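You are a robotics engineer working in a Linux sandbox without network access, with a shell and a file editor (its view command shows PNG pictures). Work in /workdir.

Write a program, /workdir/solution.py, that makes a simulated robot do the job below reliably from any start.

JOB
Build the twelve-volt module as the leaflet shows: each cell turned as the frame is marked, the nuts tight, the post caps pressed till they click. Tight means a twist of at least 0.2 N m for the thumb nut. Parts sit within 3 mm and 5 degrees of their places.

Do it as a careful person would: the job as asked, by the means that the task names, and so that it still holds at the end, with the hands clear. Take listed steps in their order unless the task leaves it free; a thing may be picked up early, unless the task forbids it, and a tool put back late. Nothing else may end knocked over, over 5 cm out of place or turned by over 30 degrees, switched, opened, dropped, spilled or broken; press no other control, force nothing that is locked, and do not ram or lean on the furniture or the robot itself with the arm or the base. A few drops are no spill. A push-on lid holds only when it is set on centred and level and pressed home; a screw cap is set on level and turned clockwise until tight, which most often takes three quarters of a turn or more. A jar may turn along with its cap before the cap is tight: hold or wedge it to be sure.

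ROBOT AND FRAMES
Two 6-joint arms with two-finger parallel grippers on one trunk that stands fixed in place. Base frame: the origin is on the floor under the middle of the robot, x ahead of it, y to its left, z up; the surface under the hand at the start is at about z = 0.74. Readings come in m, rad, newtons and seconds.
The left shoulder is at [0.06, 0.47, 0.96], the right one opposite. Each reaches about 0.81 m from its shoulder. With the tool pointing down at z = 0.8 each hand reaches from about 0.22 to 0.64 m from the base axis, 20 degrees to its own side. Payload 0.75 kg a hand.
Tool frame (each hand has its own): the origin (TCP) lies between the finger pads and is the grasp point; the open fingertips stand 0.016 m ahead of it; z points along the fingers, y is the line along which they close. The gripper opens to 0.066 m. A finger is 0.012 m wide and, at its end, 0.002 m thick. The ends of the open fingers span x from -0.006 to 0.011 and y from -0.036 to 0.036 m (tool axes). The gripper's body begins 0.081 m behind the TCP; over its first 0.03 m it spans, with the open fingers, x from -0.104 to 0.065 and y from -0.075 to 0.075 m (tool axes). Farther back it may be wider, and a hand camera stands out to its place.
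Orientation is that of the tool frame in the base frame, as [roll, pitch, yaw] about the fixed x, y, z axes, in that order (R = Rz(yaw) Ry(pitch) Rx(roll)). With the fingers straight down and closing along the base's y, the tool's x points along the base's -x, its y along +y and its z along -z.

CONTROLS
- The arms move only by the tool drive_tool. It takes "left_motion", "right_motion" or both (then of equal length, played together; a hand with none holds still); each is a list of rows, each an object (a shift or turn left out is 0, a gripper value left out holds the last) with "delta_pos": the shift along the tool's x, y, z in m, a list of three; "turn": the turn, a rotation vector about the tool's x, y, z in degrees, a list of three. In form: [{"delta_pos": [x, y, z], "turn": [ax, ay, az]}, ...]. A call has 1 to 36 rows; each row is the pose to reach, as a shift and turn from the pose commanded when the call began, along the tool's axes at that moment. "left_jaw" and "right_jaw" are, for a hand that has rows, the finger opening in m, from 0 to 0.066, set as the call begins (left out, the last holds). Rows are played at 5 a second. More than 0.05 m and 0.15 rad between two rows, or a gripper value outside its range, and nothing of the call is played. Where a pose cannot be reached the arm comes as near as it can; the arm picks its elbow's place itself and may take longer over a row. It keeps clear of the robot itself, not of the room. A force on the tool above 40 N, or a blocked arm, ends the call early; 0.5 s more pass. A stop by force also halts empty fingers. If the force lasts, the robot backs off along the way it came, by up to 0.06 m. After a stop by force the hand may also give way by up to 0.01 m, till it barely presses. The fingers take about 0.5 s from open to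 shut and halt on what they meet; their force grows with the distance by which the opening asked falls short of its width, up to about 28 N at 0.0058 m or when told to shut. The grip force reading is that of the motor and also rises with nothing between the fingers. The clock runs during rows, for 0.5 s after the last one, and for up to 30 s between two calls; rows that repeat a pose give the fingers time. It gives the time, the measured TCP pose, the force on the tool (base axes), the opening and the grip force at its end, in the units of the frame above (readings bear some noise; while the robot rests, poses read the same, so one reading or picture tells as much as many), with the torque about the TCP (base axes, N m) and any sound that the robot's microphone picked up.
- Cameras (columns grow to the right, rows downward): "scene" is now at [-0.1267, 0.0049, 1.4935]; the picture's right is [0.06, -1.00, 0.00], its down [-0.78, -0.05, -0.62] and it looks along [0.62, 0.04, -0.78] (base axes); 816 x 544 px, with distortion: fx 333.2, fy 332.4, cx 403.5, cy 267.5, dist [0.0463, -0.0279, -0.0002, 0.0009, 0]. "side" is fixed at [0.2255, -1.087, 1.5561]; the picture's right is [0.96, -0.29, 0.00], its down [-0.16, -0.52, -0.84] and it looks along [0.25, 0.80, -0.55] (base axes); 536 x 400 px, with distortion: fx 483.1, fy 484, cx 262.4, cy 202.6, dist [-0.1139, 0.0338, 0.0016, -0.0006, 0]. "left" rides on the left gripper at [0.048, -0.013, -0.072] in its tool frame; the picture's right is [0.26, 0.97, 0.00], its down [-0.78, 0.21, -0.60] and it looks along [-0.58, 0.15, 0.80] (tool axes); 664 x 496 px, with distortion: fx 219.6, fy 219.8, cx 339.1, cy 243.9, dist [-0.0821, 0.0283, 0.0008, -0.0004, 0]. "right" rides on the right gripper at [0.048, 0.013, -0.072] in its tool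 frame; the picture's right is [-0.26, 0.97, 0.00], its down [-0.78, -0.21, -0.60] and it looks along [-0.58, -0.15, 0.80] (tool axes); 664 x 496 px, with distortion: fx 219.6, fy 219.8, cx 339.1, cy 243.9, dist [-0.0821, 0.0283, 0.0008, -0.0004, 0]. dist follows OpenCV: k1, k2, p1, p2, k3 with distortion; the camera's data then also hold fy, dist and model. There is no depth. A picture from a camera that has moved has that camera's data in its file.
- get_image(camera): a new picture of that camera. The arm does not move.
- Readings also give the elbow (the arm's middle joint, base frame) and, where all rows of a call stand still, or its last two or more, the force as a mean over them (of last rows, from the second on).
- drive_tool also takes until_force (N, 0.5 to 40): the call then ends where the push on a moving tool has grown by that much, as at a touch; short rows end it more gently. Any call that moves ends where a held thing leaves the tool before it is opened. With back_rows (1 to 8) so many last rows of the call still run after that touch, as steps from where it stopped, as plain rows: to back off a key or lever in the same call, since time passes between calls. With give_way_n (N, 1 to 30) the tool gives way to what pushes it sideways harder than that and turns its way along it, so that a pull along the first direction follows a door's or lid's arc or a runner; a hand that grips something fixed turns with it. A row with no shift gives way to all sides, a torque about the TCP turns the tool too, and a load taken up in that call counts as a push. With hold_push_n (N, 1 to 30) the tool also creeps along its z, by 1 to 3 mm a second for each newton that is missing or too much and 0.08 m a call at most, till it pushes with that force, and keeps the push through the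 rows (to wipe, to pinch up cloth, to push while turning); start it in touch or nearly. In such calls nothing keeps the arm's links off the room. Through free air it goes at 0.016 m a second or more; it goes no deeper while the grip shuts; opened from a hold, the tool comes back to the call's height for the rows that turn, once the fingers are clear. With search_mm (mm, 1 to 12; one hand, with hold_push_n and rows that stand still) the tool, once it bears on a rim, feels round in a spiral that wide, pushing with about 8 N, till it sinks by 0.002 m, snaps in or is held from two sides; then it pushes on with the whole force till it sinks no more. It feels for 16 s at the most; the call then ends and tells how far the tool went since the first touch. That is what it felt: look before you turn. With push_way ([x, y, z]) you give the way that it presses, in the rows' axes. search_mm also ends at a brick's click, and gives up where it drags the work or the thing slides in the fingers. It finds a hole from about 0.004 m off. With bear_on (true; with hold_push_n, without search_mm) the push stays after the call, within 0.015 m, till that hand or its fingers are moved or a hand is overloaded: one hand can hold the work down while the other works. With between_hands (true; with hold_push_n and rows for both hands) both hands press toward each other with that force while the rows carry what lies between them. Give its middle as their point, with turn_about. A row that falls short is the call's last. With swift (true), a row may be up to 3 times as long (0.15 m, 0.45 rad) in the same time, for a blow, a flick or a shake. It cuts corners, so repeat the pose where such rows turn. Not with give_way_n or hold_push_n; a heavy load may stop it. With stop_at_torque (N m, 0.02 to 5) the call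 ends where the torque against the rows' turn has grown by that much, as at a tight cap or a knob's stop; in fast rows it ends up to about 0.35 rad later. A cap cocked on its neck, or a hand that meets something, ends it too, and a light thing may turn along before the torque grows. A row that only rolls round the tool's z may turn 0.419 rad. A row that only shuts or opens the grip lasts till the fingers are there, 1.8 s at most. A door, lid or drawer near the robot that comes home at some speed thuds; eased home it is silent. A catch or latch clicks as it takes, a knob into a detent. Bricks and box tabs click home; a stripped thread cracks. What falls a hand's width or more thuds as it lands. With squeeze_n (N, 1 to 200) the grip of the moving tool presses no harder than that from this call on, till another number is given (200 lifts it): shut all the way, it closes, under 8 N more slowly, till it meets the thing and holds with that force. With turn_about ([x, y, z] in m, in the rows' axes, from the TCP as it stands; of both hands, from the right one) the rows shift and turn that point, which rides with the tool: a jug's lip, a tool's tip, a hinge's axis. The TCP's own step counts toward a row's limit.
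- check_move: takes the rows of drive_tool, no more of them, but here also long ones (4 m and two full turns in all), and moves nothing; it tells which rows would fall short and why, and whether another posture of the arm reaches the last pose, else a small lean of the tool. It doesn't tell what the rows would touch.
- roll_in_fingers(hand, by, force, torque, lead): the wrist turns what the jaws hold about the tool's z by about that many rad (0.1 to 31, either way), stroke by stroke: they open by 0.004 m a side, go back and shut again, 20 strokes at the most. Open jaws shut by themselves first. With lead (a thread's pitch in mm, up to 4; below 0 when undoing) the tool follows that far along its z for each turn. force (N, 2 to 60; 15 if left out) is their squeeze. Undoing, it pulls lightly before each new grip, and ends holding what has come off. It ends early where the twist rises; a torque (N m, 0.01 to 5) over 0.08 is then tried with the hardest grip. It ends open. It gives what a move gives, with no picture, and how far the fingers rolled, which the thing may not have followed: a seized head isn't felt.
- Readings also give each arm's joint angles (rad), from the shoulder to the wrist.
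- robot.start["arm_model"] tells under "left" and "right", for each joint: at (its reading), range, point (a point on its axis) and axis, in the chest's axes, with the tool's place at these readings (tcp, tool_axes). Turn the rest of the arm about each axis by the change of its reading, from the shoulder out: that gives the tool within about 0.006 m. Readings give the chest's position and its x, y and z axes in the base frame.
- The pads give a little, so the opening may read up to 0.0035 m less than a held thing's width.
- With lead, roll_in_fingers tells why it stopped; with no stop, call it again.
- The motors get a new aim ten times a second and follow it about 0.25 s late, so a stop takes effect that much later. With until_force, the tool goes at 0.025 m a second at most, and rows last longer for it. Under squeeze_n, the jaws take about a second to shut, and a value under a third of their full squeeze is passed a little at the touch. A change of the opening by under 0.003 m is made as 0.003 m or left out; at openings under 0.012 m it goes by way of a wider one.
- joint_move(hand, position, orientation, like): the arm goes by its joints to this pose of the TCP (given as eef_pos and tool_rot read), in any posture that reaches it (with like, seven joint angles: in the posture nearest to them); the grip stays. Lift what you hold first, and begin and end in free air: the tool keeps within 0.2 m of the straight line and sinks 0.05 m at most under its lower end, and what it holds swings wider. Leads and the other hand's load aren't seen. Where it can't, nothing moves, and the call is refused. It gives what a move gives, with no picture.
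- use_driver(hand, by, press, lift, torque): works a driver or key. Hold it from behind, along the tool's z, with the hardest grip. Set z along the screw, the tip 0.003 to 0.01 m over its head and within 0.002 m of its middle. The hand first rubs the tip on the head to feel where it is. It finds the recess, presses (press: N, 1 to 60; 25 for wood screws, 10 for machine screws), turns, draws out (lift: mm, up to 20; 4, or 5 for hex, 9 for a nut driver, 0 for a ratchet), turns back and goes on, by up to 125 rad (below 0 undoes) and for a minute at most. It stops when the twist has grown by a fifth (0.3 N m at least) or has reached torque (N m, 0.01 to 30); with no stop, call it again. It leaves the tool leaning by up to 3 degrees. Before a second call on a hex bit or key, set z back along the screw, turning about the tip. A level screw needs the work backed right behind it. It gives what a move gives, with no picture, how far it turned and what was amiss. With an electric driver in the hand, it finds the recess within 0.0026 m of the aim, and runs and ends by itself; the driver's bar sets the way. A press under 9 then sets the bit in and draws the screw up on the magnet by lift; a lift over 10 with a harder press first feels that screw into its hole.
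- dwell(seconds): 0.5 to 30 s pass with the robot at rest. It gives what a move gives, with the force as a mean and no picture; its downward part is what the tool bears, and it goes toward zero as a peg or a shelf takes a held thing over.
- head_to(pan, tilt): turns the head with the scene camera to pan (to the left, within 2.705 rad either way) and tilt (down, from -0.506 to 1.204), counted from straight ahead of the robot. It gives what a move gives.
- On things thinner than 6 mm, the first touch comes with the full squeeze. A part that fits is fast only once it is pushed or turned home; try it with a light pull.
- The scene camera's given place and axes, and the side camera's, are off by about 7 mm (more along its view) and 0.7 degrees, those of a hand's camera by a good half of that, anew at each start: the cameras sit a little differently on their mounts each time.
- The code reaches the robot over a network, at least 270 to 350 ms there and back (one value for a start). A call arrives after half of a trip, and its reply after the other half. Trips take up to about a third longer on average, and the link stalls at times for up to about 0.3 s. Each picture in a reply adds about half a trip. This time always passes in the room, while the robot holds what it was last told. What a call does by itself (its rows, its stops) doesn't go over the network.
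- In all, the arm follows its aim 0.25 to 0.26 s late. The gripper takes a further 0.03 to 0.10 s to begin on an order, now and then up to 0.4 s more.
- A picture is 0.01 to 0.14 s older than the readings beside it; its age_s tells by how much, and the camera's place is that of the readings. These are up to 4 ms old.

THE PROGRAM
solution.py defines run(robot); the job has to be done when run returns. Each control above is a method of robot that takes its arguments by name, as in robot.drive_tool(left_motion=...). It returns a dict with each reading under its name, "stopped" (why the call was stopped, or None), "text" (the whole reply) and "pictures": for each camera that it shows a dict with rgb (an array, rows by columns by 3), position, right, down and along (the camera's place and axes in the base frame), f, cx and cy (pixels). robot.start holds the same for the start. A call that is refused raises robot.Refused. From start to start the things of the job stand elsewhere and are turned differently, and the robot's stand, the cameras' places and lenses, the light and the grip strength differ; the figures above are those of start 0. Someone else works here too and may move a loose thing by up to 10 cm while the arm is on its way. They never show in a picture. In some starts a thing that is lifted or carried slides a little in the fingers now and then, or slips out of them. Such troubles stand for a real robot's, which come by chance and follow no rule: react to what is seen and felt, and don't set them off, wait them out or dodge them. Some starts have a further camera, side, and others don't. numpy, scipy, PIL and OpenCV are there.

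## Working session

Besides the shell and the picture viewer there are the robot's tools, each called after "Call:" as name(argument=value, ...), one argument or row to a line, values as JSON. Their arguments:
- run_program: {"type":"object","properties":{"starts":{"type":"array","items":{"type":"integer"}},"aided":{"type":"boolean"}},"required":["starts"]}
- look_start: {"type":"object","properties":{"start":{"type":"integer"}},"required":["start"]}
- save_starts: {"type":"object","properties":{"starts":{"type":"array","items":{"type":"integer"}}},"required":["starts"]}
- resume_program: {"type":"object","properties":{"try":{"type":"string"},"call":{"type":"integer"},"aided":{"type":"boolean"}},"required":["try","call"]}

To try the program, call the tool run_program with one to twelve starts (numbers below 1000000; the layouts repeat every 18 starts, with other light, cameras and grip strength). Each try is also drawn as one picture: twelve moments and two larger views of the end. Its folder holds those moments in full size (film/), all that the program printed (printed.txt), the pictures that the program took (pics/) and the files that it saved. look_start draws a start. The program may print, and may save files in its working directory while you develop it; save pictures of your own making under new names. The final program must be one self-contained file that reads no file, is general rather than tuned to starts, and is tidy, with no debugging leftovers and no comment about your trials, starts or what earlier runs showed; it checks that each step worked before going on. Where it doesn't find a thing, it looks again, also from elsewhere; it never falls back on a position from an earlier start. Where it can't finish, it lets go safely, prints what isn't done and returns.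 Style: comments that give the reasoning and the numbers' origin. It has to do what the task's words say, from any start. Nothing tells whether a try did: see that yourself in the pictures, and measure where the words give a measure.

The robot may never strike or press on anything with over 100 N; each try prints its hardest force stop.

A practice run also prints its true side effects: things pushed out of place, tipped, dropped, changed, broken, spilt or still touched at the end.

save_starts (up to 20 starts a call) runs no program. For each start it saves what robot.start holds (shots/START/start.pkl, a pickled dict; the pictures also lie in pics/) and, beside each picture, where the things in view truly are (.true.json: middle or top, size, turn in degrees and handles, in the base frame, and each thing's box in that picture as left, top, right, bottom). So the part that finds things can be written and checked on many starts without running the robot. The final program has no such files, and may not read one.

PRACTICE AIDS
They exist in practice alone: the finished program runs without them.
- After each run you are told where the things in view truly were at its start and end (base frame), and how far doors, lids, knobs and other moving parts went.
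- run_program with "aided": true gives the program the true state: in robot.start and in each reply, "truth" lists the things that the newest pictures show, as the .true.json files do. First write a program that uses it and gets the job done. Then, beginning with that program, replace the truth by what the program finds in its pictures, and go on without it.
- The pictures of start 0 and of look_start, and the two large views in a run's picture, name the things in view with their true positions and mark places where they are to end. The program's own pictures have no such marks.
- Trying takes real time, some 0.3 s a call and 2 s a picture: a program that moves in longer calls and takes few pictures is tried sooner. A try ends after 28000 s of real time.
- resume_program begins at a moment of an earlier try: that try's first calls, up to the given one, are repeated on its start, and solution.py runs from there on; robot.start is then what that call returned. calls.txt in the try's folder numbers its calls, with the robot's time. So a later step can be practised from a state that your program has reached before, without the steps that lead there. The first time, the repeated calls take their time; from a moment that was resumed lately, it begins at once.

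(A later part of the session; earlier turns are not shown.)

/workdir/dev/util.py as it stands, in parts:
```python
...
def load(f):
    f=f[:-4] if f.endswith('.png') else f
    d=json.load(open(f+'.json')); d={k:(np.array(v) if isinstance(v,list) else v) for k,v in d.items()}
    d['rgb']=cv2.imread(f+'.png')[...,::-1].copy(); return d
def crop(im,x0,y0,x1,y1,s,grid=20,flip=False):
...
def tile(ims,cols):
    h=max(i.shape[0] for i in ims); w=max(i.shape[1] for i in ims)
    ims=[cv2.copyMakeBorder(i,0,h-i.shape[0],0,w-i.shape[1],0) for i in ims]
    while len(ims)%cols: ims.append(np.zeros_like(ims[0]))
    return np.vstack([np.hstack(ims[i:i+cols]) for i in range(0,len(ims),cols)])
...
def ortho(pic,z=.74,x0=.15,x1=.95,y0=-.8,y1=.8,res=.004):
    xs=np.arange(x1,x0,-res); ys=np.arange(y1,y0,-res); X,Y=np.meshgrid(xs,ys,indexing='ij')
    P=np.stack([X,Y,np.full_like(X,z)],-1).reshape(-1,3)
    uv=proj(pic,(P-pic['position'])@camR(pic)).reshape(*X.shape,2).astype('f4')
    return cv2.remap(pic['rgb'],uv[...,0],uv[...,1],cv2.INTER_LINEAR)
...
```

Call:
run_program(
  starts=[1,2,3,5,8,13],
  aided=true,
)

```text
start 1: the program ran to its end; ended at 91 s after 64 calls; force stops 0; side effects: none; picture: runs/007_start1/film.png
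truly, at the start (base frame, m): module frame middle [0.551, 0.003, 0.762], turned -91.0 degrees; red-post cell middle [0.565, 0.214, 0.793], turned -55.0 degrees; two-stud cell middle [0.584, 0.308, 0.79], turned 84.0 degrees; two-stud cell middle [0.62, 0.371, 0.79], turned -100.0 degrees; black-post cell middle [0.591, 0.453, 0.793], turned -91.0 degrees; sleeved copper link middle [0.656, -0.387, 0.747], turned -99.0 degrees; sleeved copper link middle [0.61, -0.242, 0.747], turned -90.0 degrees; sleeved copper link middle [0.417, -0.374, 0.747], turned -81.0 degrees; thumb nut middle [0.492, -0.172, 0.753], turned -97.0 degrees; thumb nut middle [0.486, -0.222, 0.753], turned -97.0 degrees; thumb nut middle [0.48, -0.272, 0.753], turned -97.0 degrees; thumb nut middle [0.543, -0.179, 0.753], turned -97.0 degrees; thumb nut middle [0.537, -0.228, 0.753], turned -97.0 degrees; thumb nut middle [0.531, -0.278, 0.753], turned -97.0 degrees; red post cap middle [0.424, 0.053, 0.753], turned -86.0 degrees; black post cap middle [0.387, -0.029, 0.753], turned -102.0 degrees
truly, at the end (base frame, m): module frame middle [0.551, 0.003, 0.762], turned -91.0 degrees; red-post cell middle [0.565, 0.214, 0.793], turned -55.0 degrees; two-stud cell middle [0.584, 0.308, 0.79], turned 84.0 degrees; two-stud cell middle [0.62, 0.371, 0.79], turned -100.0 degrees; black-post cell middle [0.591, 0.453, 0.793], turned -91.0 degrees; sleeved copper link middle [0.656, -0.387, 0.747], turned -99.0 degrees; sleeved copper link middle [0.61, -0.242, 0.747], turned -90.0 degrees; sleeved copper link middle [0.417, -0.374, 0.747], turned -81.0 degrees; thumb nut middle [0.492, -0.172, 0.753], turned -97.0 degrees; thumb nut middle [0.486, -0.222, 0.753], turned -97.0 degrees; thumb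 nut middle [0.48, -0.272, 0.753], turned -97.0 degrees; thumb nut middle [0.543, -0.179, 0.753], turned -97.0 degrees; thumb nut middle [0.537, -0.228, 0.753], turned -97.0 degrees; thumb nut middle [0.531, -0.278, 0.753], turned -97.0 degrees; red post cap middle [0.424, 0.053, 0.753], turned -86.0 degrees; black post cap middle [0.387, -0.029, 0.753], turned -102.0 degrees

start 2: the program ran to its end; ended at 89 s after 64 calls; force stops 0; side effects: none; picture: runs/007_start2/film.png
truly, at the start (base frame, m): module frame middle [0.564, -0.086, 0.762], turned -100.0 degrees; red-post cell middle [0.638, 0.117, 0.793], turned -77.0 degrees; two-stud cell middle [0.487, 0.13, 0.79], turned 54.0 degrees; two-stud cell middle [0.53, 0.215, 0.79], turned -83.0 degrees; black-post cell middle [0.735, 0.224, 0.793], turned -92.0 degrees; sleeved copper link middle [0.73, -0.357, 0.747], turned -67.0 degrees; sleeved copper link middle [0.456, -0.373, 0.747], turned -88.0 degrees; sleeved copper link middle [0.624, -0.498, 0.747], turned -72.0 degrees; thumb nut middle [0.534, -0.271, 0.753], turned -87.0 degrees; thumb nut middle [0.537, -0.321, 0.753], turned -87.0 degrees; thumb nut middle [0.539, -0.371, 0.753], turned -87.0 degrees; thumb nut middle [0.586, -0.268, 0.753], turned -87.0 degrees; thumb nut middle [0.589, -0.318, 0.753], turned -87.0 degrees; thumb nut middle [0.591, -0.368, 0.753], turned -87.0 degrees; red post cap middle [0.404, -0.054, 0.753], turned -64.0 degrees; black post cap middle [0.388, -0.145, 0.753], turned -83.0 degrees
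truly, at the end (base frame, m): module frame middle [0.564, -0.086, 0.762], turned -100.0 degrees; red-post cell middle [0.638, 0.117, 0.793], turned -77.0 degrees; two-stud cell middle [0.487, 0.13, 0.79], turned 54.0 degrees; two-stud cell middle [0.53, 0.215, 0.79], turned -83.0 degrees; black-post cell middle [0.735, 0.224, 0.793], turned -92.0 degrees; sleeved copper link middle [0.73, -0.357, 0.747], turned -67.0 degrees; sleeved copper link middle [0.456, -0.373, 0.747], turned -88.0 degrees; sleeved copper link middle [0.624, -0.498, 0.747], turned -72.0 degrees; thumb nut middle [0.534, -0.271, 0.753], turned -87.0 degrees; thumb nut middle [0.537, -0.321, 0.753], turned -87.0 degrees; thumb nut middle [0.539, -0.371, 0.753], turned -87.0 degrees; thumb nut middle [0.586, -0.268, 0.753], turned -87.0 degrees; thumb nut middle [0.589, -0.318, 0.753], turned -87.0 degrees; thumb nut middle [0.591, -0.368, 0.753], turned -87.0 degrees; red post cap middle [0.404, -0.054, 0.753], turned -64.0 degrees; black post cap middle [0.388, -0.145, 0.753], turned -83.0 degrees

start 3: the program ran to its end; ended at 89 s after 64 calls; force stops 0; side effects: none; picture: runs/007_start3/film.png
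truly, at the start (base frame, m): module frame middle [0.519, 0.04, 0.762], turned -90.0 degrees; red-post cell middle [0.684, 0.122, 0.793], turned -81.0 degrees; two-stud cell middle [0.52, 0.276, 0.79], turned 72.0 degrees; two-stud cell middle [0.643, 0.348, 0.79], turned -127.0 degrees; black-post cell middle [0.623, 0.479, 0.793], turned -68.0 degrees; sleeved copper link middle [0.713, -0.28, 0.747], turned -68.0 degrees; sleeved copper link middle [0.641, -0.26, 0.747], turned -85.0 degrees; sleeved copper link middle [0.613, -0.363, 0.747], turned -76.0 degrees; thumb nut middle [0.462, -0.17, 0.753], turned -71.0 degrees; thumb nut middle [0.478, -0.218, 0.753], turned -71.0 degrees; thumb nut middle [0.494, -0.265, 0.753], turned -71.0 degrees; thumb nut middle [0.511, -0.154, 0.753], turned -71.0 degrees; thumb nut middle [0.527, -0.201, 0.753], turned -71.0 degrees; thumb nut middle [0.543, -0.248, 0.753], turned -71.0 degrees; red post cap middle [0.402, 0.094, 0.753], turned -92.0 degrees; black post cap middle [0.417, 0.004, 0.753], turned -88.0 degrees
truly, at the end (base frame, m): module frame middle [0.519, 0.04, 0.762], turned -90.0 degrees; red-post cell middle [0.684, 0.122, 0.793], turned -81.0 degrees; two-stud cell middle [0.52, 0.276, 0.79], turned 72.0 degrees; two-stud cell middle [0.643, 0.348, 0.79], turned -127.0 degrees; black-post cell middle [0.623, 0.479, 0.793], turned -68.0 degrees; sleeved copper link middle [0.713, -0.28, 0.747], turned -68.0 degrees; sleeved copper link middle [0.641, -0.26, 0.747], turned -85.0 degrees; sleeved copper link middle [0.613, -0.363, 0.747], turned -76.0 degrees; thumb nut middle [0.462, -0.17, 0.753], turned -71.0 degrees; thumb nut middle [0.478, -0.218, 0.753], turned -71.0 degrees; thumb nut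 middle [0.494, -0.265, 0.753], turned -71.0 degrees; thumb nut middle [0.511, -0.154, 0.753], turned -71.0 degrees; thumb nut middle [0.527, -0.201, 0.753], turned -71.0 degrees; thumb nut middle [0.543, -0.248, 0.753], turned -71.0 degrees; red post cap middle [0.402, 0.094, 0.753], turned -92.0 degrees; black post cap middle [0.417, 0.004, 0.753], turned -88.0 degrees

start 5: the program ran to its end; ended at 90 s after 64 calls; force stops 0; side effects: none; picture: runs/007_start5/film.png
truly, at the start (base frame, m): module frame middle [0.554, 0.14, 0.762], turned -105.0 degrees; red-post cell middle [0.54, 0.314, 0.793], turned -85.0 degrees; two-stud cell middle [0.587, 0.389, 0.79], turned 108.0 degrees; two-stud cell middle [0.646, 0.472, 0.79], turned -88.0 degrees; black-post cell middle [0.485, 0.485, 0.793], turned -93.0 degrees; sleeved copper link middle [0.627, -0.154, 0.747], turned -72.0 degrees; sleeved copper link middle [0.636, -0.255, 0.747], turned -93.0 degrees; sleeved copper link middle [0.396, -0.178, 0.747], turned -52.0 degrees; thumb nut middle [0.495, -0.048, 0.753], turned -87.0 degrees; thumb nut middle [0.497, -0.098, 0.753], turned -87.0 degrees; thumb nut middle [0.5, -0.148, 0.753], turned -87.0 degrees; thumb nut middle [0.547, -0.046, 0.753], turned -87.0 degrees; thumb nut middle [0.549, -0.096, 0.753], turned -87.0 degrees; thumb nut middle [0.552, -0.146, 0.753], turned -87.0 degrees; red post cap middle [0.425, 0.022, 0.753], turned -78.0 degrees; black post cap middle [0.395, 0.158, 0.753], turned -64.0 degrees
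truly, at the end (base frame, m): module frame middle [0.554, 0.14, 0.762], turned -105.0 degrees; red-post cell middle [0.54, 0.314, 0.793], turned -85.0 degrees; two-stud cell middle [0.587, 0.389, 0.79], turned 108.0 degrees; two-stud cell middle [0.646, 0.472, 0.79], turned -88.0 degrees; black-post cell middle [0.485, 0.485, 0.793], turned -93.0 degrees; sleeved copper link middle [0.627, -0.154, 0.747], turned -72.0 degrees; sleeved copper link middle [0.636, -0.255, 0.747], turned -93.0 degrees; sleeved copper link middle [0.396, -0.178, 0.747], turned -52.0 degrees; thumb nut middle [0.495, -0.048, 0.753], turned -87.0 degrees; thumb nut middle [0.497, -0.098, 0.753], turned -87.0 degrees; thumb nut middle [0.5, -0.148, 0.753], turned -87.0 degrees; thumb nut middle [0.547, -0.046, 0.753], turned -87.0 degrees; thumb nut middle [0.549, -0.096, 0.753], turned -87.0 degrees; thumb nut middle [0.552, -0.146, 0.753], turned -87.0 degrees; red post cap middle [0.425, 0.022, 0.753], turned -78.0 degrees; black post cap middle [0.395, 0.158, 0.753], turned -64.0 degrees

start 8: the program ran to its end; ended at 84 s after 64 calls; force stops 0; side effects: none; picture: runs/007_start8/film.png
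truly, at the start (base frame, m): module frame middle [0.524, -0.118, 0.762], turned -93.0 degrees; red-post cell middle [0.469, 0.097, 0.793], turned -114.0 degrees; two-stud cell middle [0.651, 0.152, 0.79], turned 83.0 degrees; two-stud cell middle [0.605, 0.234, 0.79], turned -81.0 degrees; black-post cell middle [0.475, 0.209, 0.793], turned -124.0 degrees; sleeved copper link middle [0.673, -0.538, 0.747], turned -99.0 degrees; sleeved copper link middle [0.616, -0.495, 0.747], turned -71.0 degrees; sleeved copper link middle [0.474, -0.548, 0.747], turned -86.0 degrees; thumb nut middle [0.433, -0.323, 0.753], turned -87.0 degrees; thumb nut middle [0.435, -0.373, 0.753], turned -87.0 degrees; thumb nut middle [0.438, -0.423, 0.753], turned -87.0 degrees; thumb nut middle [0.484, -0.321, 0.753], turned -87.0 degrees; thumb nut middle [0.487, -0.37, 0.753], turned -87.0 degrees; thumb nut middle [0.49, -0.42, 0.753], turned -87.0 degrees; red post cap middle [0.34, -0.078, 0.753], turned -83.0 degrees; black post cap middle [0.381, -0.04, 0.753], turned -101.0 degrees
truly, at the end (base frame, m): module frame middle [0.524, -0.118, 0.762], turned -93.0 degrees; red-post cell middle [0.469, 0.097, 0.793], turned -114.0 degrees; two-stud cell middle [0.651, 0.152, 0.79], turned 83.0 degrees; two-stud cell middle [0.605, 0.234, 0.79], turned -81.0 degrees; black-post cell middle [0.475, 0.209, 0.793], turned -124.0 degrees; sleeved copper link middle [0.673, -0.538, 0.747], turned -99.0 degrees; sleeved copper link middle [0.616, -0.495, 0.747], turned -71.0 degrees; sleeved copper link middle [0.474, -0.548, 0.747], turned -86.0 degrees; thumb nut middle [0.433, -0.323, 0.753], turned -87.0 degrees; thumb nut middle [0.435, -0.373, 0.753], turned -87.0 degrees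; thumb nut middle [0.438, -0.423, 0.753], turned -87.0 degrees; thumb nut middle [0.484, -0.321, 0.753], turned -87.0 degrees; thumb nut middle [0.487, -0.37, 0.753], turned -87.0 degrees; thumb nut middle [0.49, -0.42, 0.753], turned -87.0 degrees; red post cap middle [0.34, -0.078, 0.753], turned -83.0 degrees; black post cap middle [0.381, -0.04, 0.753], turned -101.0 degrees

start 13: the program ran to its end; ended at 91 s after 64 calls; force stops 0; side effects: none; picture: runs/007_start13/film.png
truly, at the start (base frame, m): module frame middle [0.587, 0.084, 0.762], turned -87.0 degrees; red-post cell middle [0.613, 0.254, 0.793], turned -87.0 degrees; two-stud cell middle [0.587, 0.321, 0.79], turned 82.0 degrees; two-stud cell middle [0.67, 0.433, 0.79], turned -77.0 degrees; black-post cell middle [0.513, 0.493, 0.793], turned -64.0 degrees; sleeved copper link middle [0.654, -0.23, 0.747], turned -60.0 degrees; sleeved copper link middle [0.621, -0.334, 0.747], turned -80.0 degrees; sleeved copper link middle [0.475, -0.351, 0.747], turned -64.0 degrees; thumb nut middle [0.481, -0.094, 0.753], turned -100.0 degrees; thumb nut middle [0.472, -0.144, 0.753], turned -100.0 degrees; thumb nut middle [0.464, -0.193, 0.753], turned -100.0 degrees; thumb nut middle [0.532, -0.103, 0.753], turned -100.0 degrees; thumb nut middle [0.524, -0.152, 0.753], turned -100.0 degrees; thumb nut middle [0.515, -0.202, 0.753], turned -100.0 degrees; red post cap middle [0.389, -0.015, 0.753], turned -99.0 degrees; black post cap middle [0.458, 0.124, 0.753], turned -107.0 degrees
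truly, at the end (base frame, m): module frame middle [0.587, 0.084, 0.762], turned -87.0 degrees; red-post cell middle [0.613, 0.254, 0.793], turned -87.0 degrees; two-stud cell middle [0.587, 0.321, 0.79], turned 82.0 degrees; two-stud cell middle [0.67, 0.433, 0.79], turned -77.0 degrees; black-post cell middle [0.513, 0.493, 0.793], turned -64.0 degrees; sleeved copper link middle [0.654, -0.23, 0.747], turned -60.0 degrees; sleeved copper link middle [0.621, -0.334, 0.747], turned -80.0 degrees; sleeved copper link middle [0.475, -0.351, 0.747], turned -64.0 degrees; thumb nut middle [0.481, -0.094, 0.753], turned -100.0 degrees; thumb nut middle [0.472, -0.144, 0.753], turned -100.0 degrees; thumb nut middle [0.464, -0.193, 0.753], turned -100.0 degrees; thumb nut middle [0.532, -0.103, 0.753], turned -100.0 degrees; thumb nut middle [0.524, -0.152, 0.753], turned -100.0 degrees; thumb nut middle [0.515, -0.202, 0.753], turned -100.0 degrees; red post cap middle [0.389, -0.015, 0.753], turned -99.0 degrees; black post cap middle [0.458, 0.124, 0.753], turned -107.0 degrees
```

```bash
cd /workdir; ls -d runs/*; cat runs/00[7-9]*/printed.txt | head -30; ls -l --time-style=full-iso runs/*/calls.txt | cut -c30-
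```

```text
runs/002_start0
runs/003_start0
runs/004_start0
runs/005_start0
runs/006_start0
runs/007_start1
runs/007_start13
runs/007_start2
runs/007_start3
runs/007_start5
runs/007_start8
 1970-01-01 00:00:00.000000000 +0000 runs/002_start0/calls.txt
 1970-01-01 00:00:00.000000000 +0000 runs/003_start0/calls.txt
 1970-01-01 00:00:00.000000000 +0000 runs/004_start0/calls.txt
 1970-01-01 00:00:00.000000000 +0000 runs/005_start0/calls.txt
 1970-01-01 00:00:00.000000000 +0000 runs/006_start0/calls.txt
 1970-01-01 00:00:00.000000000 +0000 runs/007_start1/calls.txt
 1970-01-01 00:00:00.000000000 +0000 runs/007_start13/calls.txt
 1970-01-01 00:00:00.000000000 +0000 runs/007_start2/calls.txt
 1970-01-01 00:00:00.000000000 +0000 runs/007_start3/calls.txt
 1970-01-01 00:00:00.000000000 +0000 runs/007_start5/calls.txt
 1970-01-01 00:00:00.000000000 +0000 runs/007_start8/calls.txt
```

```bash
cd /workdir/dev; python3 -c "
from util import *
fs=sorted(glob.glob('../runs/007_start1/pics/*_left.png'))[-6:]
ims=[]
for f in [fs[0],fs[2],fs[3],fs[5]]:
    im=load(f)['rgb']; im=(255*(im/255.)**.55).astype('u1'); ims.append(crop(im,0,120,664,496,1.3,40))
cv2.imwrite('../pics/m.png',tile(ims,2)); print(fs)
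"
```

```text
['../runs/007_start1/pics/028_left.png', '../runs/007_start1/pics/031_left.png', '../runs/007_start1/pics/033_left.png', '../runs/007_start1/pics/036_left.png', '../runs/007_start1/pics/038_left.png', '../runs/007_start1/pics/040_left.png']
```

View /workdir/pics/m.png

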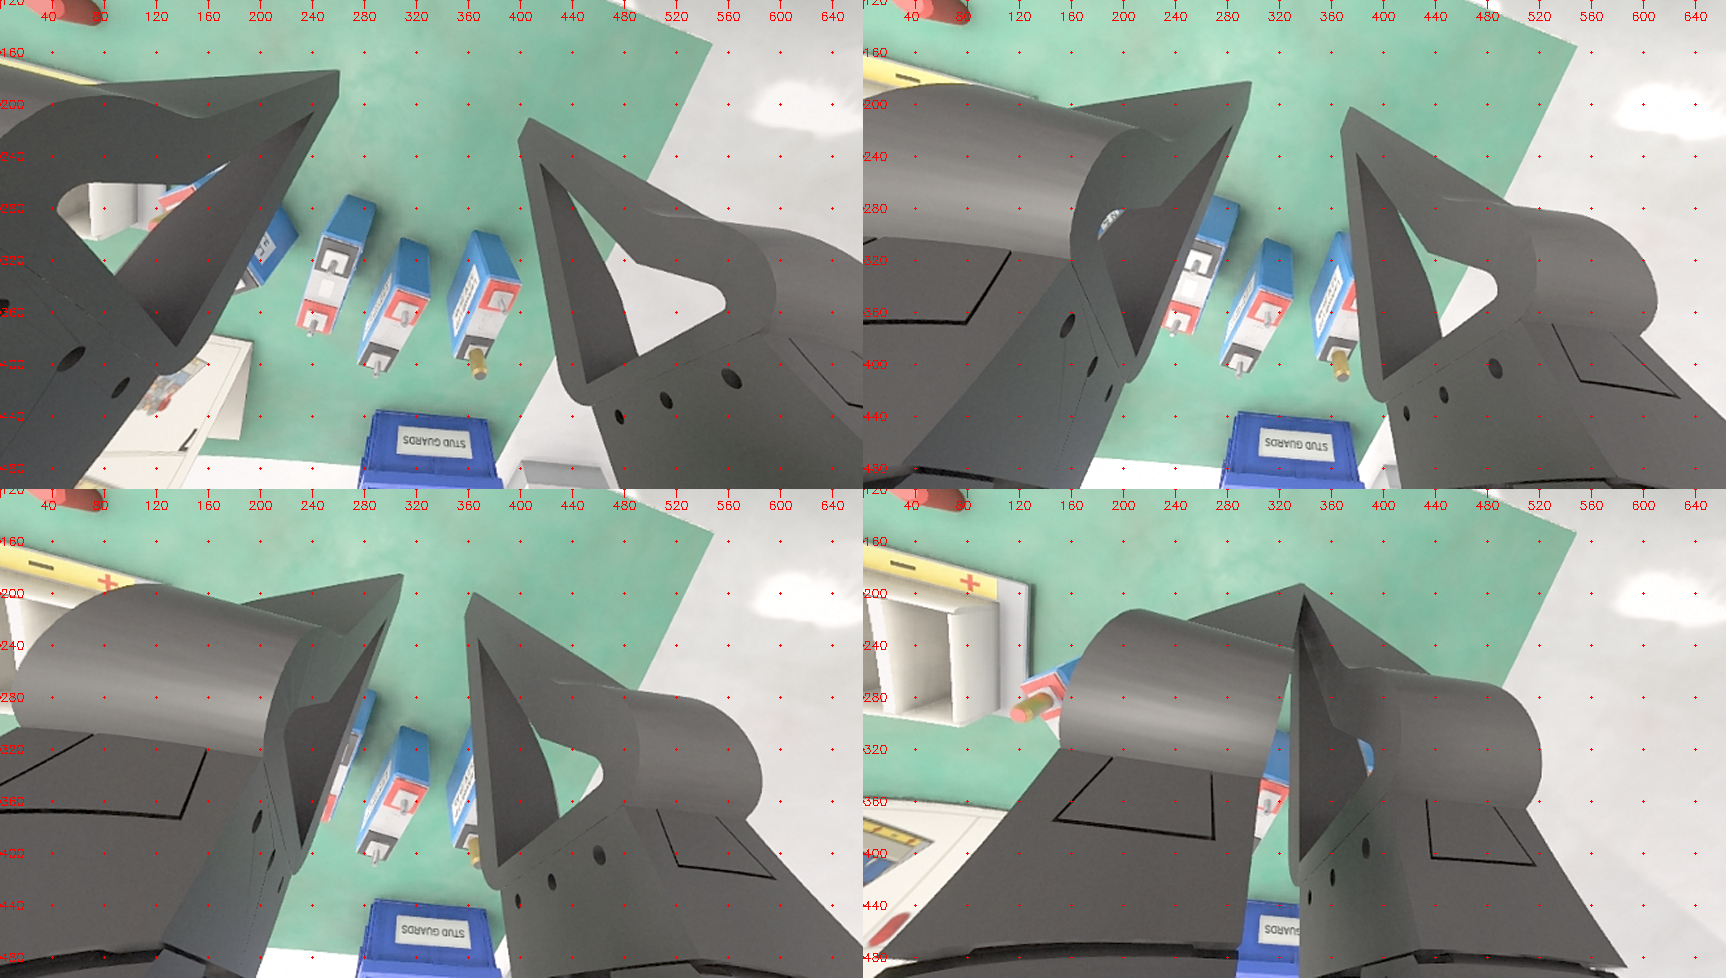

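```bash
mkdir -p /workdir/src; cd /workdir/src; cat > a_geometry.py <<'E'
import itertools

import cv2
import numpy as np
from scipy.spatial.transform import Rotation

MM = 1e-3
DEG = np.pi / 180


# ------------------------------------------------------------------ poses (4 x 4 matrices)

def pose(R=np.eye(3), p=(0, 0, 0)):
    T = np.eye(4)
    T[:3, :3], T[:3, 3] = R, p
    return T


def inv(T):
    return pose(T[:3, :3].T, -T[:3, :3].T @ T[:3, 3])


def apply(T, points):
    return np.asarray(points, float) @ T[:3, :3].T + T[:3, 3]


def rot(vector):
    return Rotation.from_rotvec(vector).as_matrix()


def rotvec(R):
    return Rotation.from_matrix(R).as_rotvec()


def rot_y(a):
    c, s = np.cos(a), np.sin(a)
    return np.array([[c, 0, s], [0, 1, 0], [-s, 0, c]])


def rot_z(a):
    c, s = np.cos(a), np.sin(a)
    return np.array([[c, -s, 0], [s, c, 0], [0, 0, 1]])


def upright(x, y, z, yaw=0.0):
    return pose(rot_z(yaw), (x, y, z))


def shifted(T, d):
    return pose(T[:3, :3], T[:3, 3] + d)


def yaw_of(T):
    return np.arctan2(T[1, 0] - T[0, 1], T[0, 0] + T[1, 1])


def tilt_of(T):
    return np.arccos(np.clip(T[2, 2], -1, 1))


def wrap(a, period=2 * np.pi):
    return (a + period / 2) % period - period / 2


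def nudged(T, d):
    """T shifted by d[:3] and turned by d[3:] about its own origin, both along the outer axes."""
    return pose(rot(d[3:]) @ T[:3, :3], T[:3, 3] + d[:3])


def difference(A, B):
    """The six numbers d for which nudged(B, d) is A."""
    return np.r_[A[:3, 3] - B[:3, 3], rotvec(A[:3, :3] @ B[:3, :3].T)]


def norm(v):
    return np.linalg.norm(v, axis=-1)


E
cat > b_shapes.py <<'E'
# ------------------------------------------------------------------ the parts' shapes and colours

# RGB of a level face and of an upright face under the bench's light. The fits use only the
# direction of the step between two of them, so brightness and colour cast may differ.
COLOURS = {
    'mat': ((85, 148, 118), (85, 148, 118)),
    'blue': ((50, 125, 220), (42, 100, 170)),
    'lid': ((165, 167, 170), (120, 122, 125)),
    'red': ((205, 58, 52), (140, 42, 38)),
    'black': ((54, 55, 58), (36, 38, 40)),
    'pad': ((185, 187, 188), (130, 130, 130)),
    'steel': ((150, 150, 152), (120, 120, 124)),
    'brass': ((150, 125, 55), (135, 95, 35)),
    'plate': ((140, 145, 152), (100, 108, 112)),
    'cream': ((235, 237, 228), (150, 148, 130)),
    'yellow': ((205, 180, 70), (205, 180, 70)),
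    'label': ((215, 222, 218), (215, 222, 218)),
    'copper': ((175, 108, 70), (80, 60, 30)),
    'sleeve': ((250, 140, 55), (195, 95, 35)),
    'knob': ((110, 112, 120), (76, 78, 82)),
    'bore': ((22, 22, 22), (22, 22, 22)),
    'tray': ((222, 220, 215), (200, 198, 194)),
}
MATERIAL = {name: k for k, name in enumerate(COLOURS)}


def opponent(rgb):
    """Brightness, red - green and blue - yellow."""
    mix = np.float32([[1 / 3, .8, -.4], [1 / 3, -.8, -.4], [1 / 3, 0, .8]])
    return np.asarray(rgb, np.float32) @ mix


PALETTE = opponent(list(COLOURS.values()))


class Shape:
    """A part as tapered boxes and cones along its own z, with points on its visible edges.

    Sizes are given in mm. The origin is the middle of the face that the part stands on.
    """

    def __init__(self, spacing):
        self.spacing = spacing * MM
        self.boxes, self.cones, self.flanks = [], [], []
        self.points, self.tangents = np.zeros((0, 3)), np.zeros((0, 3))
        self.low, self.high = np.full(3, np.inf), np.full(3, -np.inf)

    def line(self, a, b):
        n = int(max(1, round(norm(b - a) / self.spacing)))
        self.points = np.r_[self.points, a + np.outer((np.arange(n) + .5) / n, b - a)]
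        self.tangents = np.r_[self.tangents, np.tile((b - a) / norm(b - a), (n, 1))]

    def circle(self, centre, r):
        n = int(max(10, 2 * np.pi * r / self.spacing))
        a = np.arange(n) * 2 * np.pi / n
        self.points = np.r_[self.points, centre + r * np.c_[np.cos(a), np.sin(a), 0 * a]]
        self.tangents = np.r_[self.tangents, np.c_[-np.sin(a), np.cos(a), 0 * a]]

    def grow(self, centre, half, z):
        self.low = np.minimum(self.low, np.r_[centre - half, z[0]])
        self.high = np.maximum(self.high, np.r_[centre + half, z[1]])

    def box(self, material, centre, half, z, taper=0.0, edges='t', holes=()):
        """taper: how much the half sizes shrink to the top; edges: top, bottom, upright."""
        c, h, z, taper = (np.array(v, float) * MM for v in (centre, half, z, taper))
        slope = taper / (z[1] - z[0])
        normals = np.array([[1, 0, slope], [-1, 0, slope], [0, 1, slope], [0, -1, slope],
                            [0, 0, 1], [0, 0, -1]], float)
        offsets = np.r_[np.array([c[0], -c[0], c[1], -c[1]]) + np.repeat(h, 2) + slope * z[0],
                        z[1], -z[0]]
        holes = np.reshape(holes, (-1, 3)) * MM
        self.boxes.append((normals, offsets, MATERIAL[material], holes))
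        signs = np.array([[1, 1], [-1, 1], [-1, -1], [1, -1]])
        foot = np.c_[c + signs * h, np.full(4, z[0])]
        top = np.c_[c + signs * (h - taper), np.full(4, z[1])]
        for k in range(4):
            for kind, a, b in (('t', top[k - 1], top[k]), ('b', foot[k - 1], foot[k]),
                               ('u', foot[k], top[k])):
                if kind in edges:
                    self.line(a, b)
        for x, y, r in holes:
            self.circle(np.array([x, y, z[1]]), r)
        self.grow(c, h, z)

    def cone(self, material, centre, radii, z, edges='tu'):
        c, r, z = (np.array(v, float) * MM for v in (centre, np.resize(radii, 2), z))
        self.cones.append((c, r, z, MATERIAL[material]))
        for kind, k in (('b', 0), ('t', 1)):
            if kind in edges:
                self.circle(np.r_[c, z[k]], r[k])
        if 'u' in edges:
            self.flanks.append((c, r[0], z))
        self.grow(c, r.max(), z)

    def outline(self, eye):
        """Edge points and their directions, with the cylinders' flanks as seen from eye."""
        points, tangents = [self.points], [self.tangents]
        for c, r, z in self.flanks:
            away = eye[:2] - c
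            if norm(away) > 1.2 * r:
                n = int(max(2, (z[1] - z[0]) / self.spacing))
                heights = z[0] + (np.arange(n) + .5) / n * (z[1] - z[0])
                for side in (-1, 1):
                    a = np.arctan2(away[1], away[0]) + side * np.arccos(r / norm(away))
                    xy = c + r * np.array([np.cos(a), np.sin(a)])
                    points.append(np.c_[np.tile(xy, (n, 1)), heights])
                    tangents.append(np.tile([0., 0., 1.], (n, 1)))
        return np.concatenate(points), np.concatenate(tangents)

    def cast(self, eye, rays):
        """For each unit ray from eye: distance to the part, material, and z of the normal."""
        reach = np.full(len(rays), np.inf)
        material, level = np.zeros(len(rays), int), np.ones(len(rays))
        middle = (self.low + self.high) / 2 - eye
        along = rays @ middle
        near = np.flatnonzero(middle @ middle - along * np.abs(along)
                              < norm(self.high - self.low) ** 2 / 4)
        d = rays[near].T + 1e-12

        def enter(t, hit, what, normal_z):
            hit = hit & (t > 0) & (t < reach[near])
            k = near[hit]
            reach[k], material[k], level[k] = t[hit], what, normal_z[hit]

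        for normals, offsets, what, holes in self.boxes:
            rate = normals @ d
            t = (offsets - normals @ eye)[:, None] / rate
            t_in = np.where(rate < 0, t, -np.inf)
            face, first = t_in.argmax(0), t_in.max(0)
            hit = first < np.where(rate > 0, t, np.inf).min(0)
            for x, y, r in holes:
                hit &= np.hypot(eye[0] + first * d[0] - x, eye[1] + first * d[1] - y) > r
            enter(first, hit, what, (normals[:, 2] / norm(normals))[face])
        for c, r, z, what in self.cones:
            o, slope = eye[:2] - c, (r[1] - r[0]) / (z[1] - z[0])
            r_eye = r[0] + slope * (eye[2] - z[0])
            a = d[0] ** 2 + d[1] ** 2 - (slope * d[2]) ** 2
            b = o @ d[:2] - r_eye * slope * d[2]
            disc = b * b - a * (o @ o - r_eye ** 2)
            t = (-b - np.sqrt(np.maximum(disc, 0))) / a
            height = eye[2] + t * d[2]
            enter(t, (disc > 0) & (height > z[0]) & (height < z[1]), what,
                  np.full(len(t), -slope / np.hypot(1, slope)))
            for k in (0, 1):
                t = (z[k] - eye[2]) / d[2]
                enter(t, np.hypot(o[0] + t * d[0], o[1] + t * d[1]) < r[k], what,
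                      np.full(len(t), 2. * k - 1))
        return reach, material, level


# The sizes below are the parts' own, in mm, by triangulation from close views.
PITCH = 46 * MM             # from slot to slot, and between a link's holes
SLOT_X = 6.5 * MM           # the slots' middle lies this far behind the plate's
FLOOR = 8 * MM              # the plate's thickness
WALL_TOP = 45 * MM
STUD_X = 32 * MM            # from a cell's middle to either terminal
LID_TOP, PAD_TOP, STUD_TOP, POST_TOP = 80.6 * MM, 85.8 * MM, 99.5 * MM, 107 * MM


def frame_shape():
    """x runs along the slots, away from the marked strip; y to the left, towards slot 1."""
    s = Shape(spacing=6)
    s.box('plate', (0, 0), (73, 115), (0, 6.5), edges='')
    s.box('plate', (0, 0), (73, 115), (6.5, 8), taper=1.5)
    s.box('yellow', (-61.6, 0), (9.4, 90.2), (8, 8.1))
    for k, y in enumerate((69, 23, -23, -69)):
        s.box('black' if k % 2 else 'red', (-61.6, y), (1.5, 6.5), (8.1, 8.2))
        if k % 2 == 0:
            s.box('red', (-61.6, y), (6.5, 1.5), (8.1, 8.2))
    for x in (6.5 - 52.3, 6.5 + 52.3):
        s.box('cream', (x, 0), (1.6, 90.5), (8, 45), edges='tb')
    for y in (-88.5, 88.5):
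        s.box('cream', (6.5, y), (51, 2), (8, 45), edges='tb')
    for y in (-46, 0, 46):
        s.box('cream', (6.5, y), (51, 5.5), (8, 42), edges='b')
        s.box('cream', (6.5, y), (51, 5.5), (42, 45), taper=1.5)
    return s


def cell_shape(post=None):
    """x runs from the black terminal to the red one; post names the end that has a post."""
    s = Shape(spacing=4)
    s.box('blue', (0, 0), (48, 15), (0, 3), taper=-2, edges='b')
    s.box('blue', (0, 0), (50, 17), (3, 77), edges='u')
    s.box('blue', (0, 0), (50, 17), (77, 80), taper=2, edges='b')
    s.box('lid', (0, 0), (48, 15), (80, 80.6), edges='')
    for colour, x in (('red', 32), ('black', -32)):
        s.box(colour, (x, 0), (15.3, 14.2), (80.6, 81.8))
        s.box('pad', (x, 0), (8.7, 8.7), (81.8, 85.8))
        if colour == post:
            s.cone('brass', (x, 0), 6.5, (85.8, 105), edges='u')
            s.cone('brass', (x, 0), (6.5, 4.8), (105, 106.9), edges='')
            s.cone(colour, (x, 0), 4.8, (106.9, 107), edges='t')
        else:
            s.cone('steel', (x, 0), 2.6, (85.8, 99.5), edges='')
    return s


def link_shape():
    """y runs from hole to hole."""
    s = Shape(spacing=2.5)
    for side in (-1, 1):
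        s.box('copper', (0, 20.5 * side), (9, 12.5), (0, 1.5), holes=[(0, 23 * side, 4)])
        s.box('sleeve', (0, 6.3 * side), (9.5, 1.7), (0, 11), edges='')
    s.box('sleeve', (0, 0), (9.5, 8), (11, 14))
    return s


def nut_shape():
    s = Shape(spacing=2)
    s.cone('brass', (0, 0), 7, (0, 6), edges='')
    s.cone('knob', (0, 0), 11.8, (6, 17), edges='bu')
    s.cone('knob', (0, 0), (11.8, 10.8), (17, 18), edges='b')
    s.cone('bore', (0, 0), 3.3, (18, 18.05), edges='t')
    return s


def cap_shape(colour):
    s = Shape(spacing=2)
    s.cone(colour, (0, 0), 11, (0, 23), edges='bu')
    s.cone(colour, (0, 0), (11, 9), (23, 26), edges='tb')
    return s


SHAPES = {
    'frame': frame_shape(), 'link': link_shape(), 'nut': nut_shape(),
    'cell': cell_shape(), 'red-post cell': cell_shape('red'),
    'black-post cell': cell_shape('black'),
    'red cap': cap_shape('red'), 'black cap': cap_shape('black'),
}


E
cat > c_view.py <<'E'
# ------------------------------------------------------------------ pictures

class View:
    """One picture, with the pose of its camera in whatever frame the caller works in."""

    def __init__(self, picture, camera=None):
        self.rgb = np.asarray(picture['rgb'])
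        self.size = np.array(self.rgb.shape[1::-1])
        self.focal = np.array([picture['f'], picture.get('fy', picture['f'])])
        self.centre = np.array([picture['cx'], picture['cy']])
        self.dist = np.array(picture.get('dist', np.zeros(5)), float)
        self.camera = told_pose(picture) if camera is None else camera
        self.colour = cv2.GaussianBlur(opponent(self.rgb), (0, 0), 0.6)
        self.hidden = np.zeros(self.rgb.shape[:2], np.uint8)
        self.classes = None

    @property
    def eye(self):
        return self.camera[:3, 3]

    def distort(self, xy):
        k1, k2, p1, p2, k3 = self.dist
        x, y = xy[..., 0], xy[..., 1]
        r = x * x + y * y
        g = 1 + r * (k1 + r * (k2 + r * k3))
        return np.stack([x * g + 2 * p1 * x * y + p2 * (r + 2 * x * x),
                         y * g + p1 * (r + 2 * y * y) + 2 * p2 * x * y], -1)

    def project(self, points):
        c = apply(inv(self.camera), points)
        xy = c[..., :2] / np.maximum(c[..., 2:], 1e-4)
        # The lens model holds only within the picture; farther out it goes on straight.
        excess = np.maximum(norm(xy)[..., None] / 2.2, 1)
        return self.distort(xy / excess) * np.minimum(excess, 20) * self.focal + self.centre

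    def rays(self, uv):
        want = (np.asarray(uv, float) - self.centre) / self.focal
        xy = want.copy()
        for _ in range(10):
            xy += 0.8 * (want - self.distort(xy))
        d = np.concatenate([xy, np.ones_like(xy[..., :1])], -1) @ self.camera[:3, :3].T
        return d / norm(d)[..., None]

    def on_plane(self, uv, z):
        d = self.rays(uv)
        return self.eye + d * ((z - self.eye[2]) / d[..., 2])[..., None]

    def shows(self, uv):
        """Which of these pixels lie in the picture and beside the fingers."""
        k = np.clip(np.round(uv), 0, self.size - 1).astype(int)
        inside = ((uv > 2) & (uv < self.size - 3)).all(-1)
        return inside & (self.hidden[k[..., 1], k[..., 0]] == 0)

    def sample(self, uv):
        uv = np.float32(uv)
        return cv2.remap(self.colour, uv[..., 0], uv[..., 1], cv2.INTER_LINEAR,
                         borderMode=cv2.BORDER_REPLICATE)


def told_pose(picture):
    axes = np.c_[picture['right'], picture['down'], picture['along']]
    return pose(Rotation.from_matrix(axes).as_matrix(), picture['position'])


def cast(bodies, eye, rays, floor='mat'):
    """Nearest hit among (shape, pose) pairs: distance, material, expected colour and index."""
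    reach, which = np.full(len(rays), np.inf), np.full(len(rays), -1)
    material, level = np.full(len(rays), MATERIAL[floor]), np.ones(len(rays))
    for k, (shape, T) in enumerate(bodies):
        t, m, z = shape.cast(apply(inv(T), eye), rays @ T[:3, :3])
        hit = t < reach
        reach[hit], material[hit], level[hit], which[hit] = t[hit], m[hit], z[hit], k
    level = np.clip(level, 0, 1)[:, None]
    return reach, material, PALETTE[material, 0] * level + PALETTE[material, 1] * (1 - level), which


class Fit:
    """A fitted pose with its 6 x 6 covariance, and how well the picture bears it out."""

    def __init__(self, T, covariance=np.eye(6), support=0.0, count=0):
        self.T, self.covariance, self.support, self.count = T, covariance, support, count


HALF_PROFILE = 4            # pixels to either side of an edge that are compared


def edge_profiles(view, own, others, floor):
    """The visible edge points of the bodies own, and the colour steps expected across each."""
    points, tangents = [], []
    for shape, T in own:
        p, t = shape.outline(apply(inv(T), view.eye))
        points.append(apply(T, p))
        tangents.append(t @ T[:3, :3].T)
    points, tangents = np.concatenate(points), np.concatenate(tangents)
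    uv = view.project(points)
    run = view.project(points + MM * tangents) - uv
    across = run[:, ::-1] * [1, -1] / (norm(run)[:, None] + 1e-9)
    distance = norm(points - view.eye)
    keep = view.shows(uv + 3 * across) & view.shows(uv - 3 * across) & (norm(run) > 1e-2)
    first = cast(own + others, view.eye, (points - view.eye) / distance[:, None])[0]
    keep &= first > distance - 0.8 * MM
    points, uv, across = points[keep], uv[keep], across[keep]
    steps = np.arange(-HALF_PROFILE, HALF_PROFILE) + .5
    rays = view.rays(uv[:, None] + steps[:, None] * across[:, None]).reshape(-1, 3)
    colour = cast(own + others, view.eye, rays, floor)[2].reshape(len(uv), len(steps), 3)
    slope = np.diff(colour, axis=1)
    keep = norm(slope[:, HALF_PROFILE - 1]) > 18
    # Spread each step as the lens does, and trust the edge itself more than its neighbours.
    k = np.arange(1 - HALF_PROFILE, HALF_PROFILE)
    spread = np.exp(-.5 * (k[:, None] - k) ** 2) * np.exp(-.5 * (k / 2.5) ** 2)
    slope = np.einsum('ij,njc->nic', spread, slope[keep])
    return points[keep], uv[keep], across[keep], slope / norm(slope.reshape(-1, 3 * len(k)))[:, None, None]


def edge_matches(view, uv, across, slope, span):
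    """For each edge point, strength and likeness of the picture's step at shifts up to span."""
    steps = np.arange(-HALF_PROFILE - span, HALF_PROFILE + span) + .5
    seen = np.diff(view.sample(uv[:, None] + steps[:, None] * across[:, None]), axis=1)
    windows = np.lib.stride_tricks.sliding_window_view(seen, slope.shape[1], axis=1)
    strength = np.einsum('nsck,nkc->ns', windows, slope)
    # The 6 is the level of the cameras' grain: fainter steps count for little.
    likeness = strength / np.sqrt((windows ** 2).sum((2, 3)) + 6 ** 2)
    free = view.shows(uv[:, None] + np.arange(-span, span + 1)[:, None] * across[:, None])
    return strength, np.where(free, likeness, 0)


def refine(view, T, parts, spread, others=(), floor='mat', spans=(6, 3, 2), prior=None):
    """Fits the pose T of parts [(shape, pose on T)] to the edges in the picture.

    spread holds the standard deviations of the prior pose (T unless given), in the order of
    difference(), or is its covariance. others are bodies that hide them or lie behind them.
    """
    prior = T if prior is None else prior
    spread = np.asarray(spread, float)
    belief = np.linalg.inv(spread) if spread.ndim == 2 else np.diag(spread ** -2)
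    fit = Fit(T, np.linalg.inv(belief))
    for span in spans:
        own = [(shape, T @ local) for shape, local in parts]
        points, uv, across, slope = edge_profiles(view, own, list(others), floor)
        if len(points) < 8:
            return Fit(T, np.linalg.inv(belief))
        strength, likeness = edge_matches(view, uv, across, slope, span + 1)
        # Every peak along the search line is a candidate for the edge.
        before, here, after = strength[:, :-2], strength[:, 1:-1], strength[:, 2:]
        merit = np.where((here >= before) & (here > after), np.clip(likeness[:, 1:-1], 0, 1) ** 3, 0)
        curve = np.minimum(before - 2 * here + after, -1e-6)
        places = np.arange(-span, span + 1) + np.clip((before - after) / (2 * curve), -.5, .5)
        arm = points - T[:3, 3]
        moves = [np.tile(a, (len(arm), 1)) for a in np.eye(3)] + [np.cross(a, arm) for a in np.eye(3)]
        J = np.stack([((view.project(points + 1e-5 * m) - uv) * across).sum(1) for m in moves], 1) / 1e-5
        off, step = difference(T, prior), np.zeros(6)
        # Neighbouring points share their errors, so all together count as some 40 of 0.5 px.
        worth = min(1, 40 / len(points)) / 0.5 ** 2
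        for width in np.geomspace(max(span / 1.5, 1), max(span / 5, .7), 6):
            share = merit * np.exp(-.5 * ((places - (J @ step)[:, None]) / width) ** 2)
            total = share.sum(1)
            weight = total / (total + 0.08)
            aim = (share * places).sum(1) / (total + 1e-9)
            known = worth * (J.T * weight) @ J + belief
            step = np.linalg.solve(known, worth * (J.T * weight) @ aim - belief @ off)
        T = nudged(T, step)
        close = (merit * (np.abs(places - (J @ step)[:, None]) < 1.3)).max(1) > 0.5 ** 3
        fit = Fit(T, np.linalg.inv(known), close.mean(), len(points))
        fit.debug = (uv + across * (J @ step)[:, None], close, uv + across * aim[:, None], points, across, weight)
    return fit


E
cat > /workdir/build.py <<'E'
import glob,sys,re
src=''.join(open(f).read() for f in sorted(glob.glob('/workdir/src/*.py')))
open('/workdir/dev/lib.py','w').write(src)
if len(sys.argv)>1:
    extra=''.join(open(f).read() for f in sys.argv[1:] if f!='final')
    if sys.argv[1]=='final': src=''.join(l for l in src.splitlines(True) if '.debug' not in l and '# DEV' not in l)
    open('/workdir/solution.py','w').write((src+extra).rstrip()+'\n')
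E
cd /workdir; python3 build.py; cd dev; cat > viz.py <<'E'
import cv2,numpy as np
def overlay(view,fits,s=3,pad=15,box=None):
    pts=np.concatenate([f.debug[0] for f in fits if hasattr(f,'debug')] or [np.array([[330,240.]])])
    x0,y0=np.maximum(pts.min(0)-pad,0).astype(int); x1,y1=np.minimum(pts.max(0)+pad,view.size).astype(int)
    if box: x0,y0,x1,y1=box
    if s>20: s=s/max(x1-x0,y1-y0)
    im=view.rgb[y0:y1,x0:x1,::-1].copy(); h=view.hidden[y0:y1,x0:x1]>0; im[h]=im[h]*.7+np.array([60,0,40])
    im=cv2.resize(im,None,fx=s,fy=s,interpolation=cv2.INTER_CUBIC)
    for f in fits:
        if not hasattr(f,'debug'): continue
        for p,c in zip(f.debug[0],f.debug[1]):
            cv2.circle(im,tuple(np.round(((p-[x0,y0]+.5)*s-.5)*8).astype(int)),10,(0,255,0) if c else (255,0,255),-1,cv2.LINE_AA,3)
    return im
E
cat > t1.py <<'E'
from util import *; from lib import *; from viz import *; import time
P='../runs/006_start0/pics/'
ims=[]
E0=rot(np.array([-1.6,1.5,2.1])*DEG)
for n,k,T in [('006_left','frame',upright(.538,.013,.74,-7*DEG)),('013_left','frame',upright(.538,.013,.74,-7*DEG)),('027_left','cell',upright(.573,.277,.74,-8*DEG)),('042_left','red-post cell',upright(.657,.208,.74,192*DEG))]:
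    v=View(load(P+n)); v.camera=pose(E0@v.camera[:3,:3],v.eye+[.003,.002,0]); t=time.time()
    f=refine(v,T,[(SHAPES[k],np.eye(4))],[.01,.01,.01,.05,.05,.05],spans=(10,6,3,2))
    print(n,difference(f.T,T)*[1e3,1e3,1e3,57,57,57],f.support,f.count,np.sqrt(np.diag(f.covariance))*[1e3,1e3,1e3,57,57,57],time.time()-t)
    ims.append(overlay(v,[f],750))
cv2.imwrite('../pics/m.png',tile(ims,2))
E
python3 t1.py
```

```text
006_left [ 0.2816  0.5572  1.6    -0.6397 -1.2447  0.1229] 0.6485436893203883 515 [0.2354 0.1982 0.3093 0.2475 0.2166 0.1473] 0.04431867599487305
013_left [ 4.3337  2.1731  3.373  -0.3495 -0.4108  0.2196] 0.7467811158798283 466 [0.1346 0.3405 0.262  0.1753 0.206  0.1138] 0.041018009185791016
027_left [-2.8214  2.9889  0.2305  1.2272  0.249  -0.9476] 0.8114285714285714 175 [0.396  0.3214 0.1919 0.2328 0.2249 0.1024] 0.01985788345336914
042_left [-4.5232 -0.3182  0.3779  0.5557  0.792  -0.2597] 0.8431372549019608 153 [0.3757 0.3797 0.2098 0.2616 0.2018 0.1018] 0.021836280822753906
```

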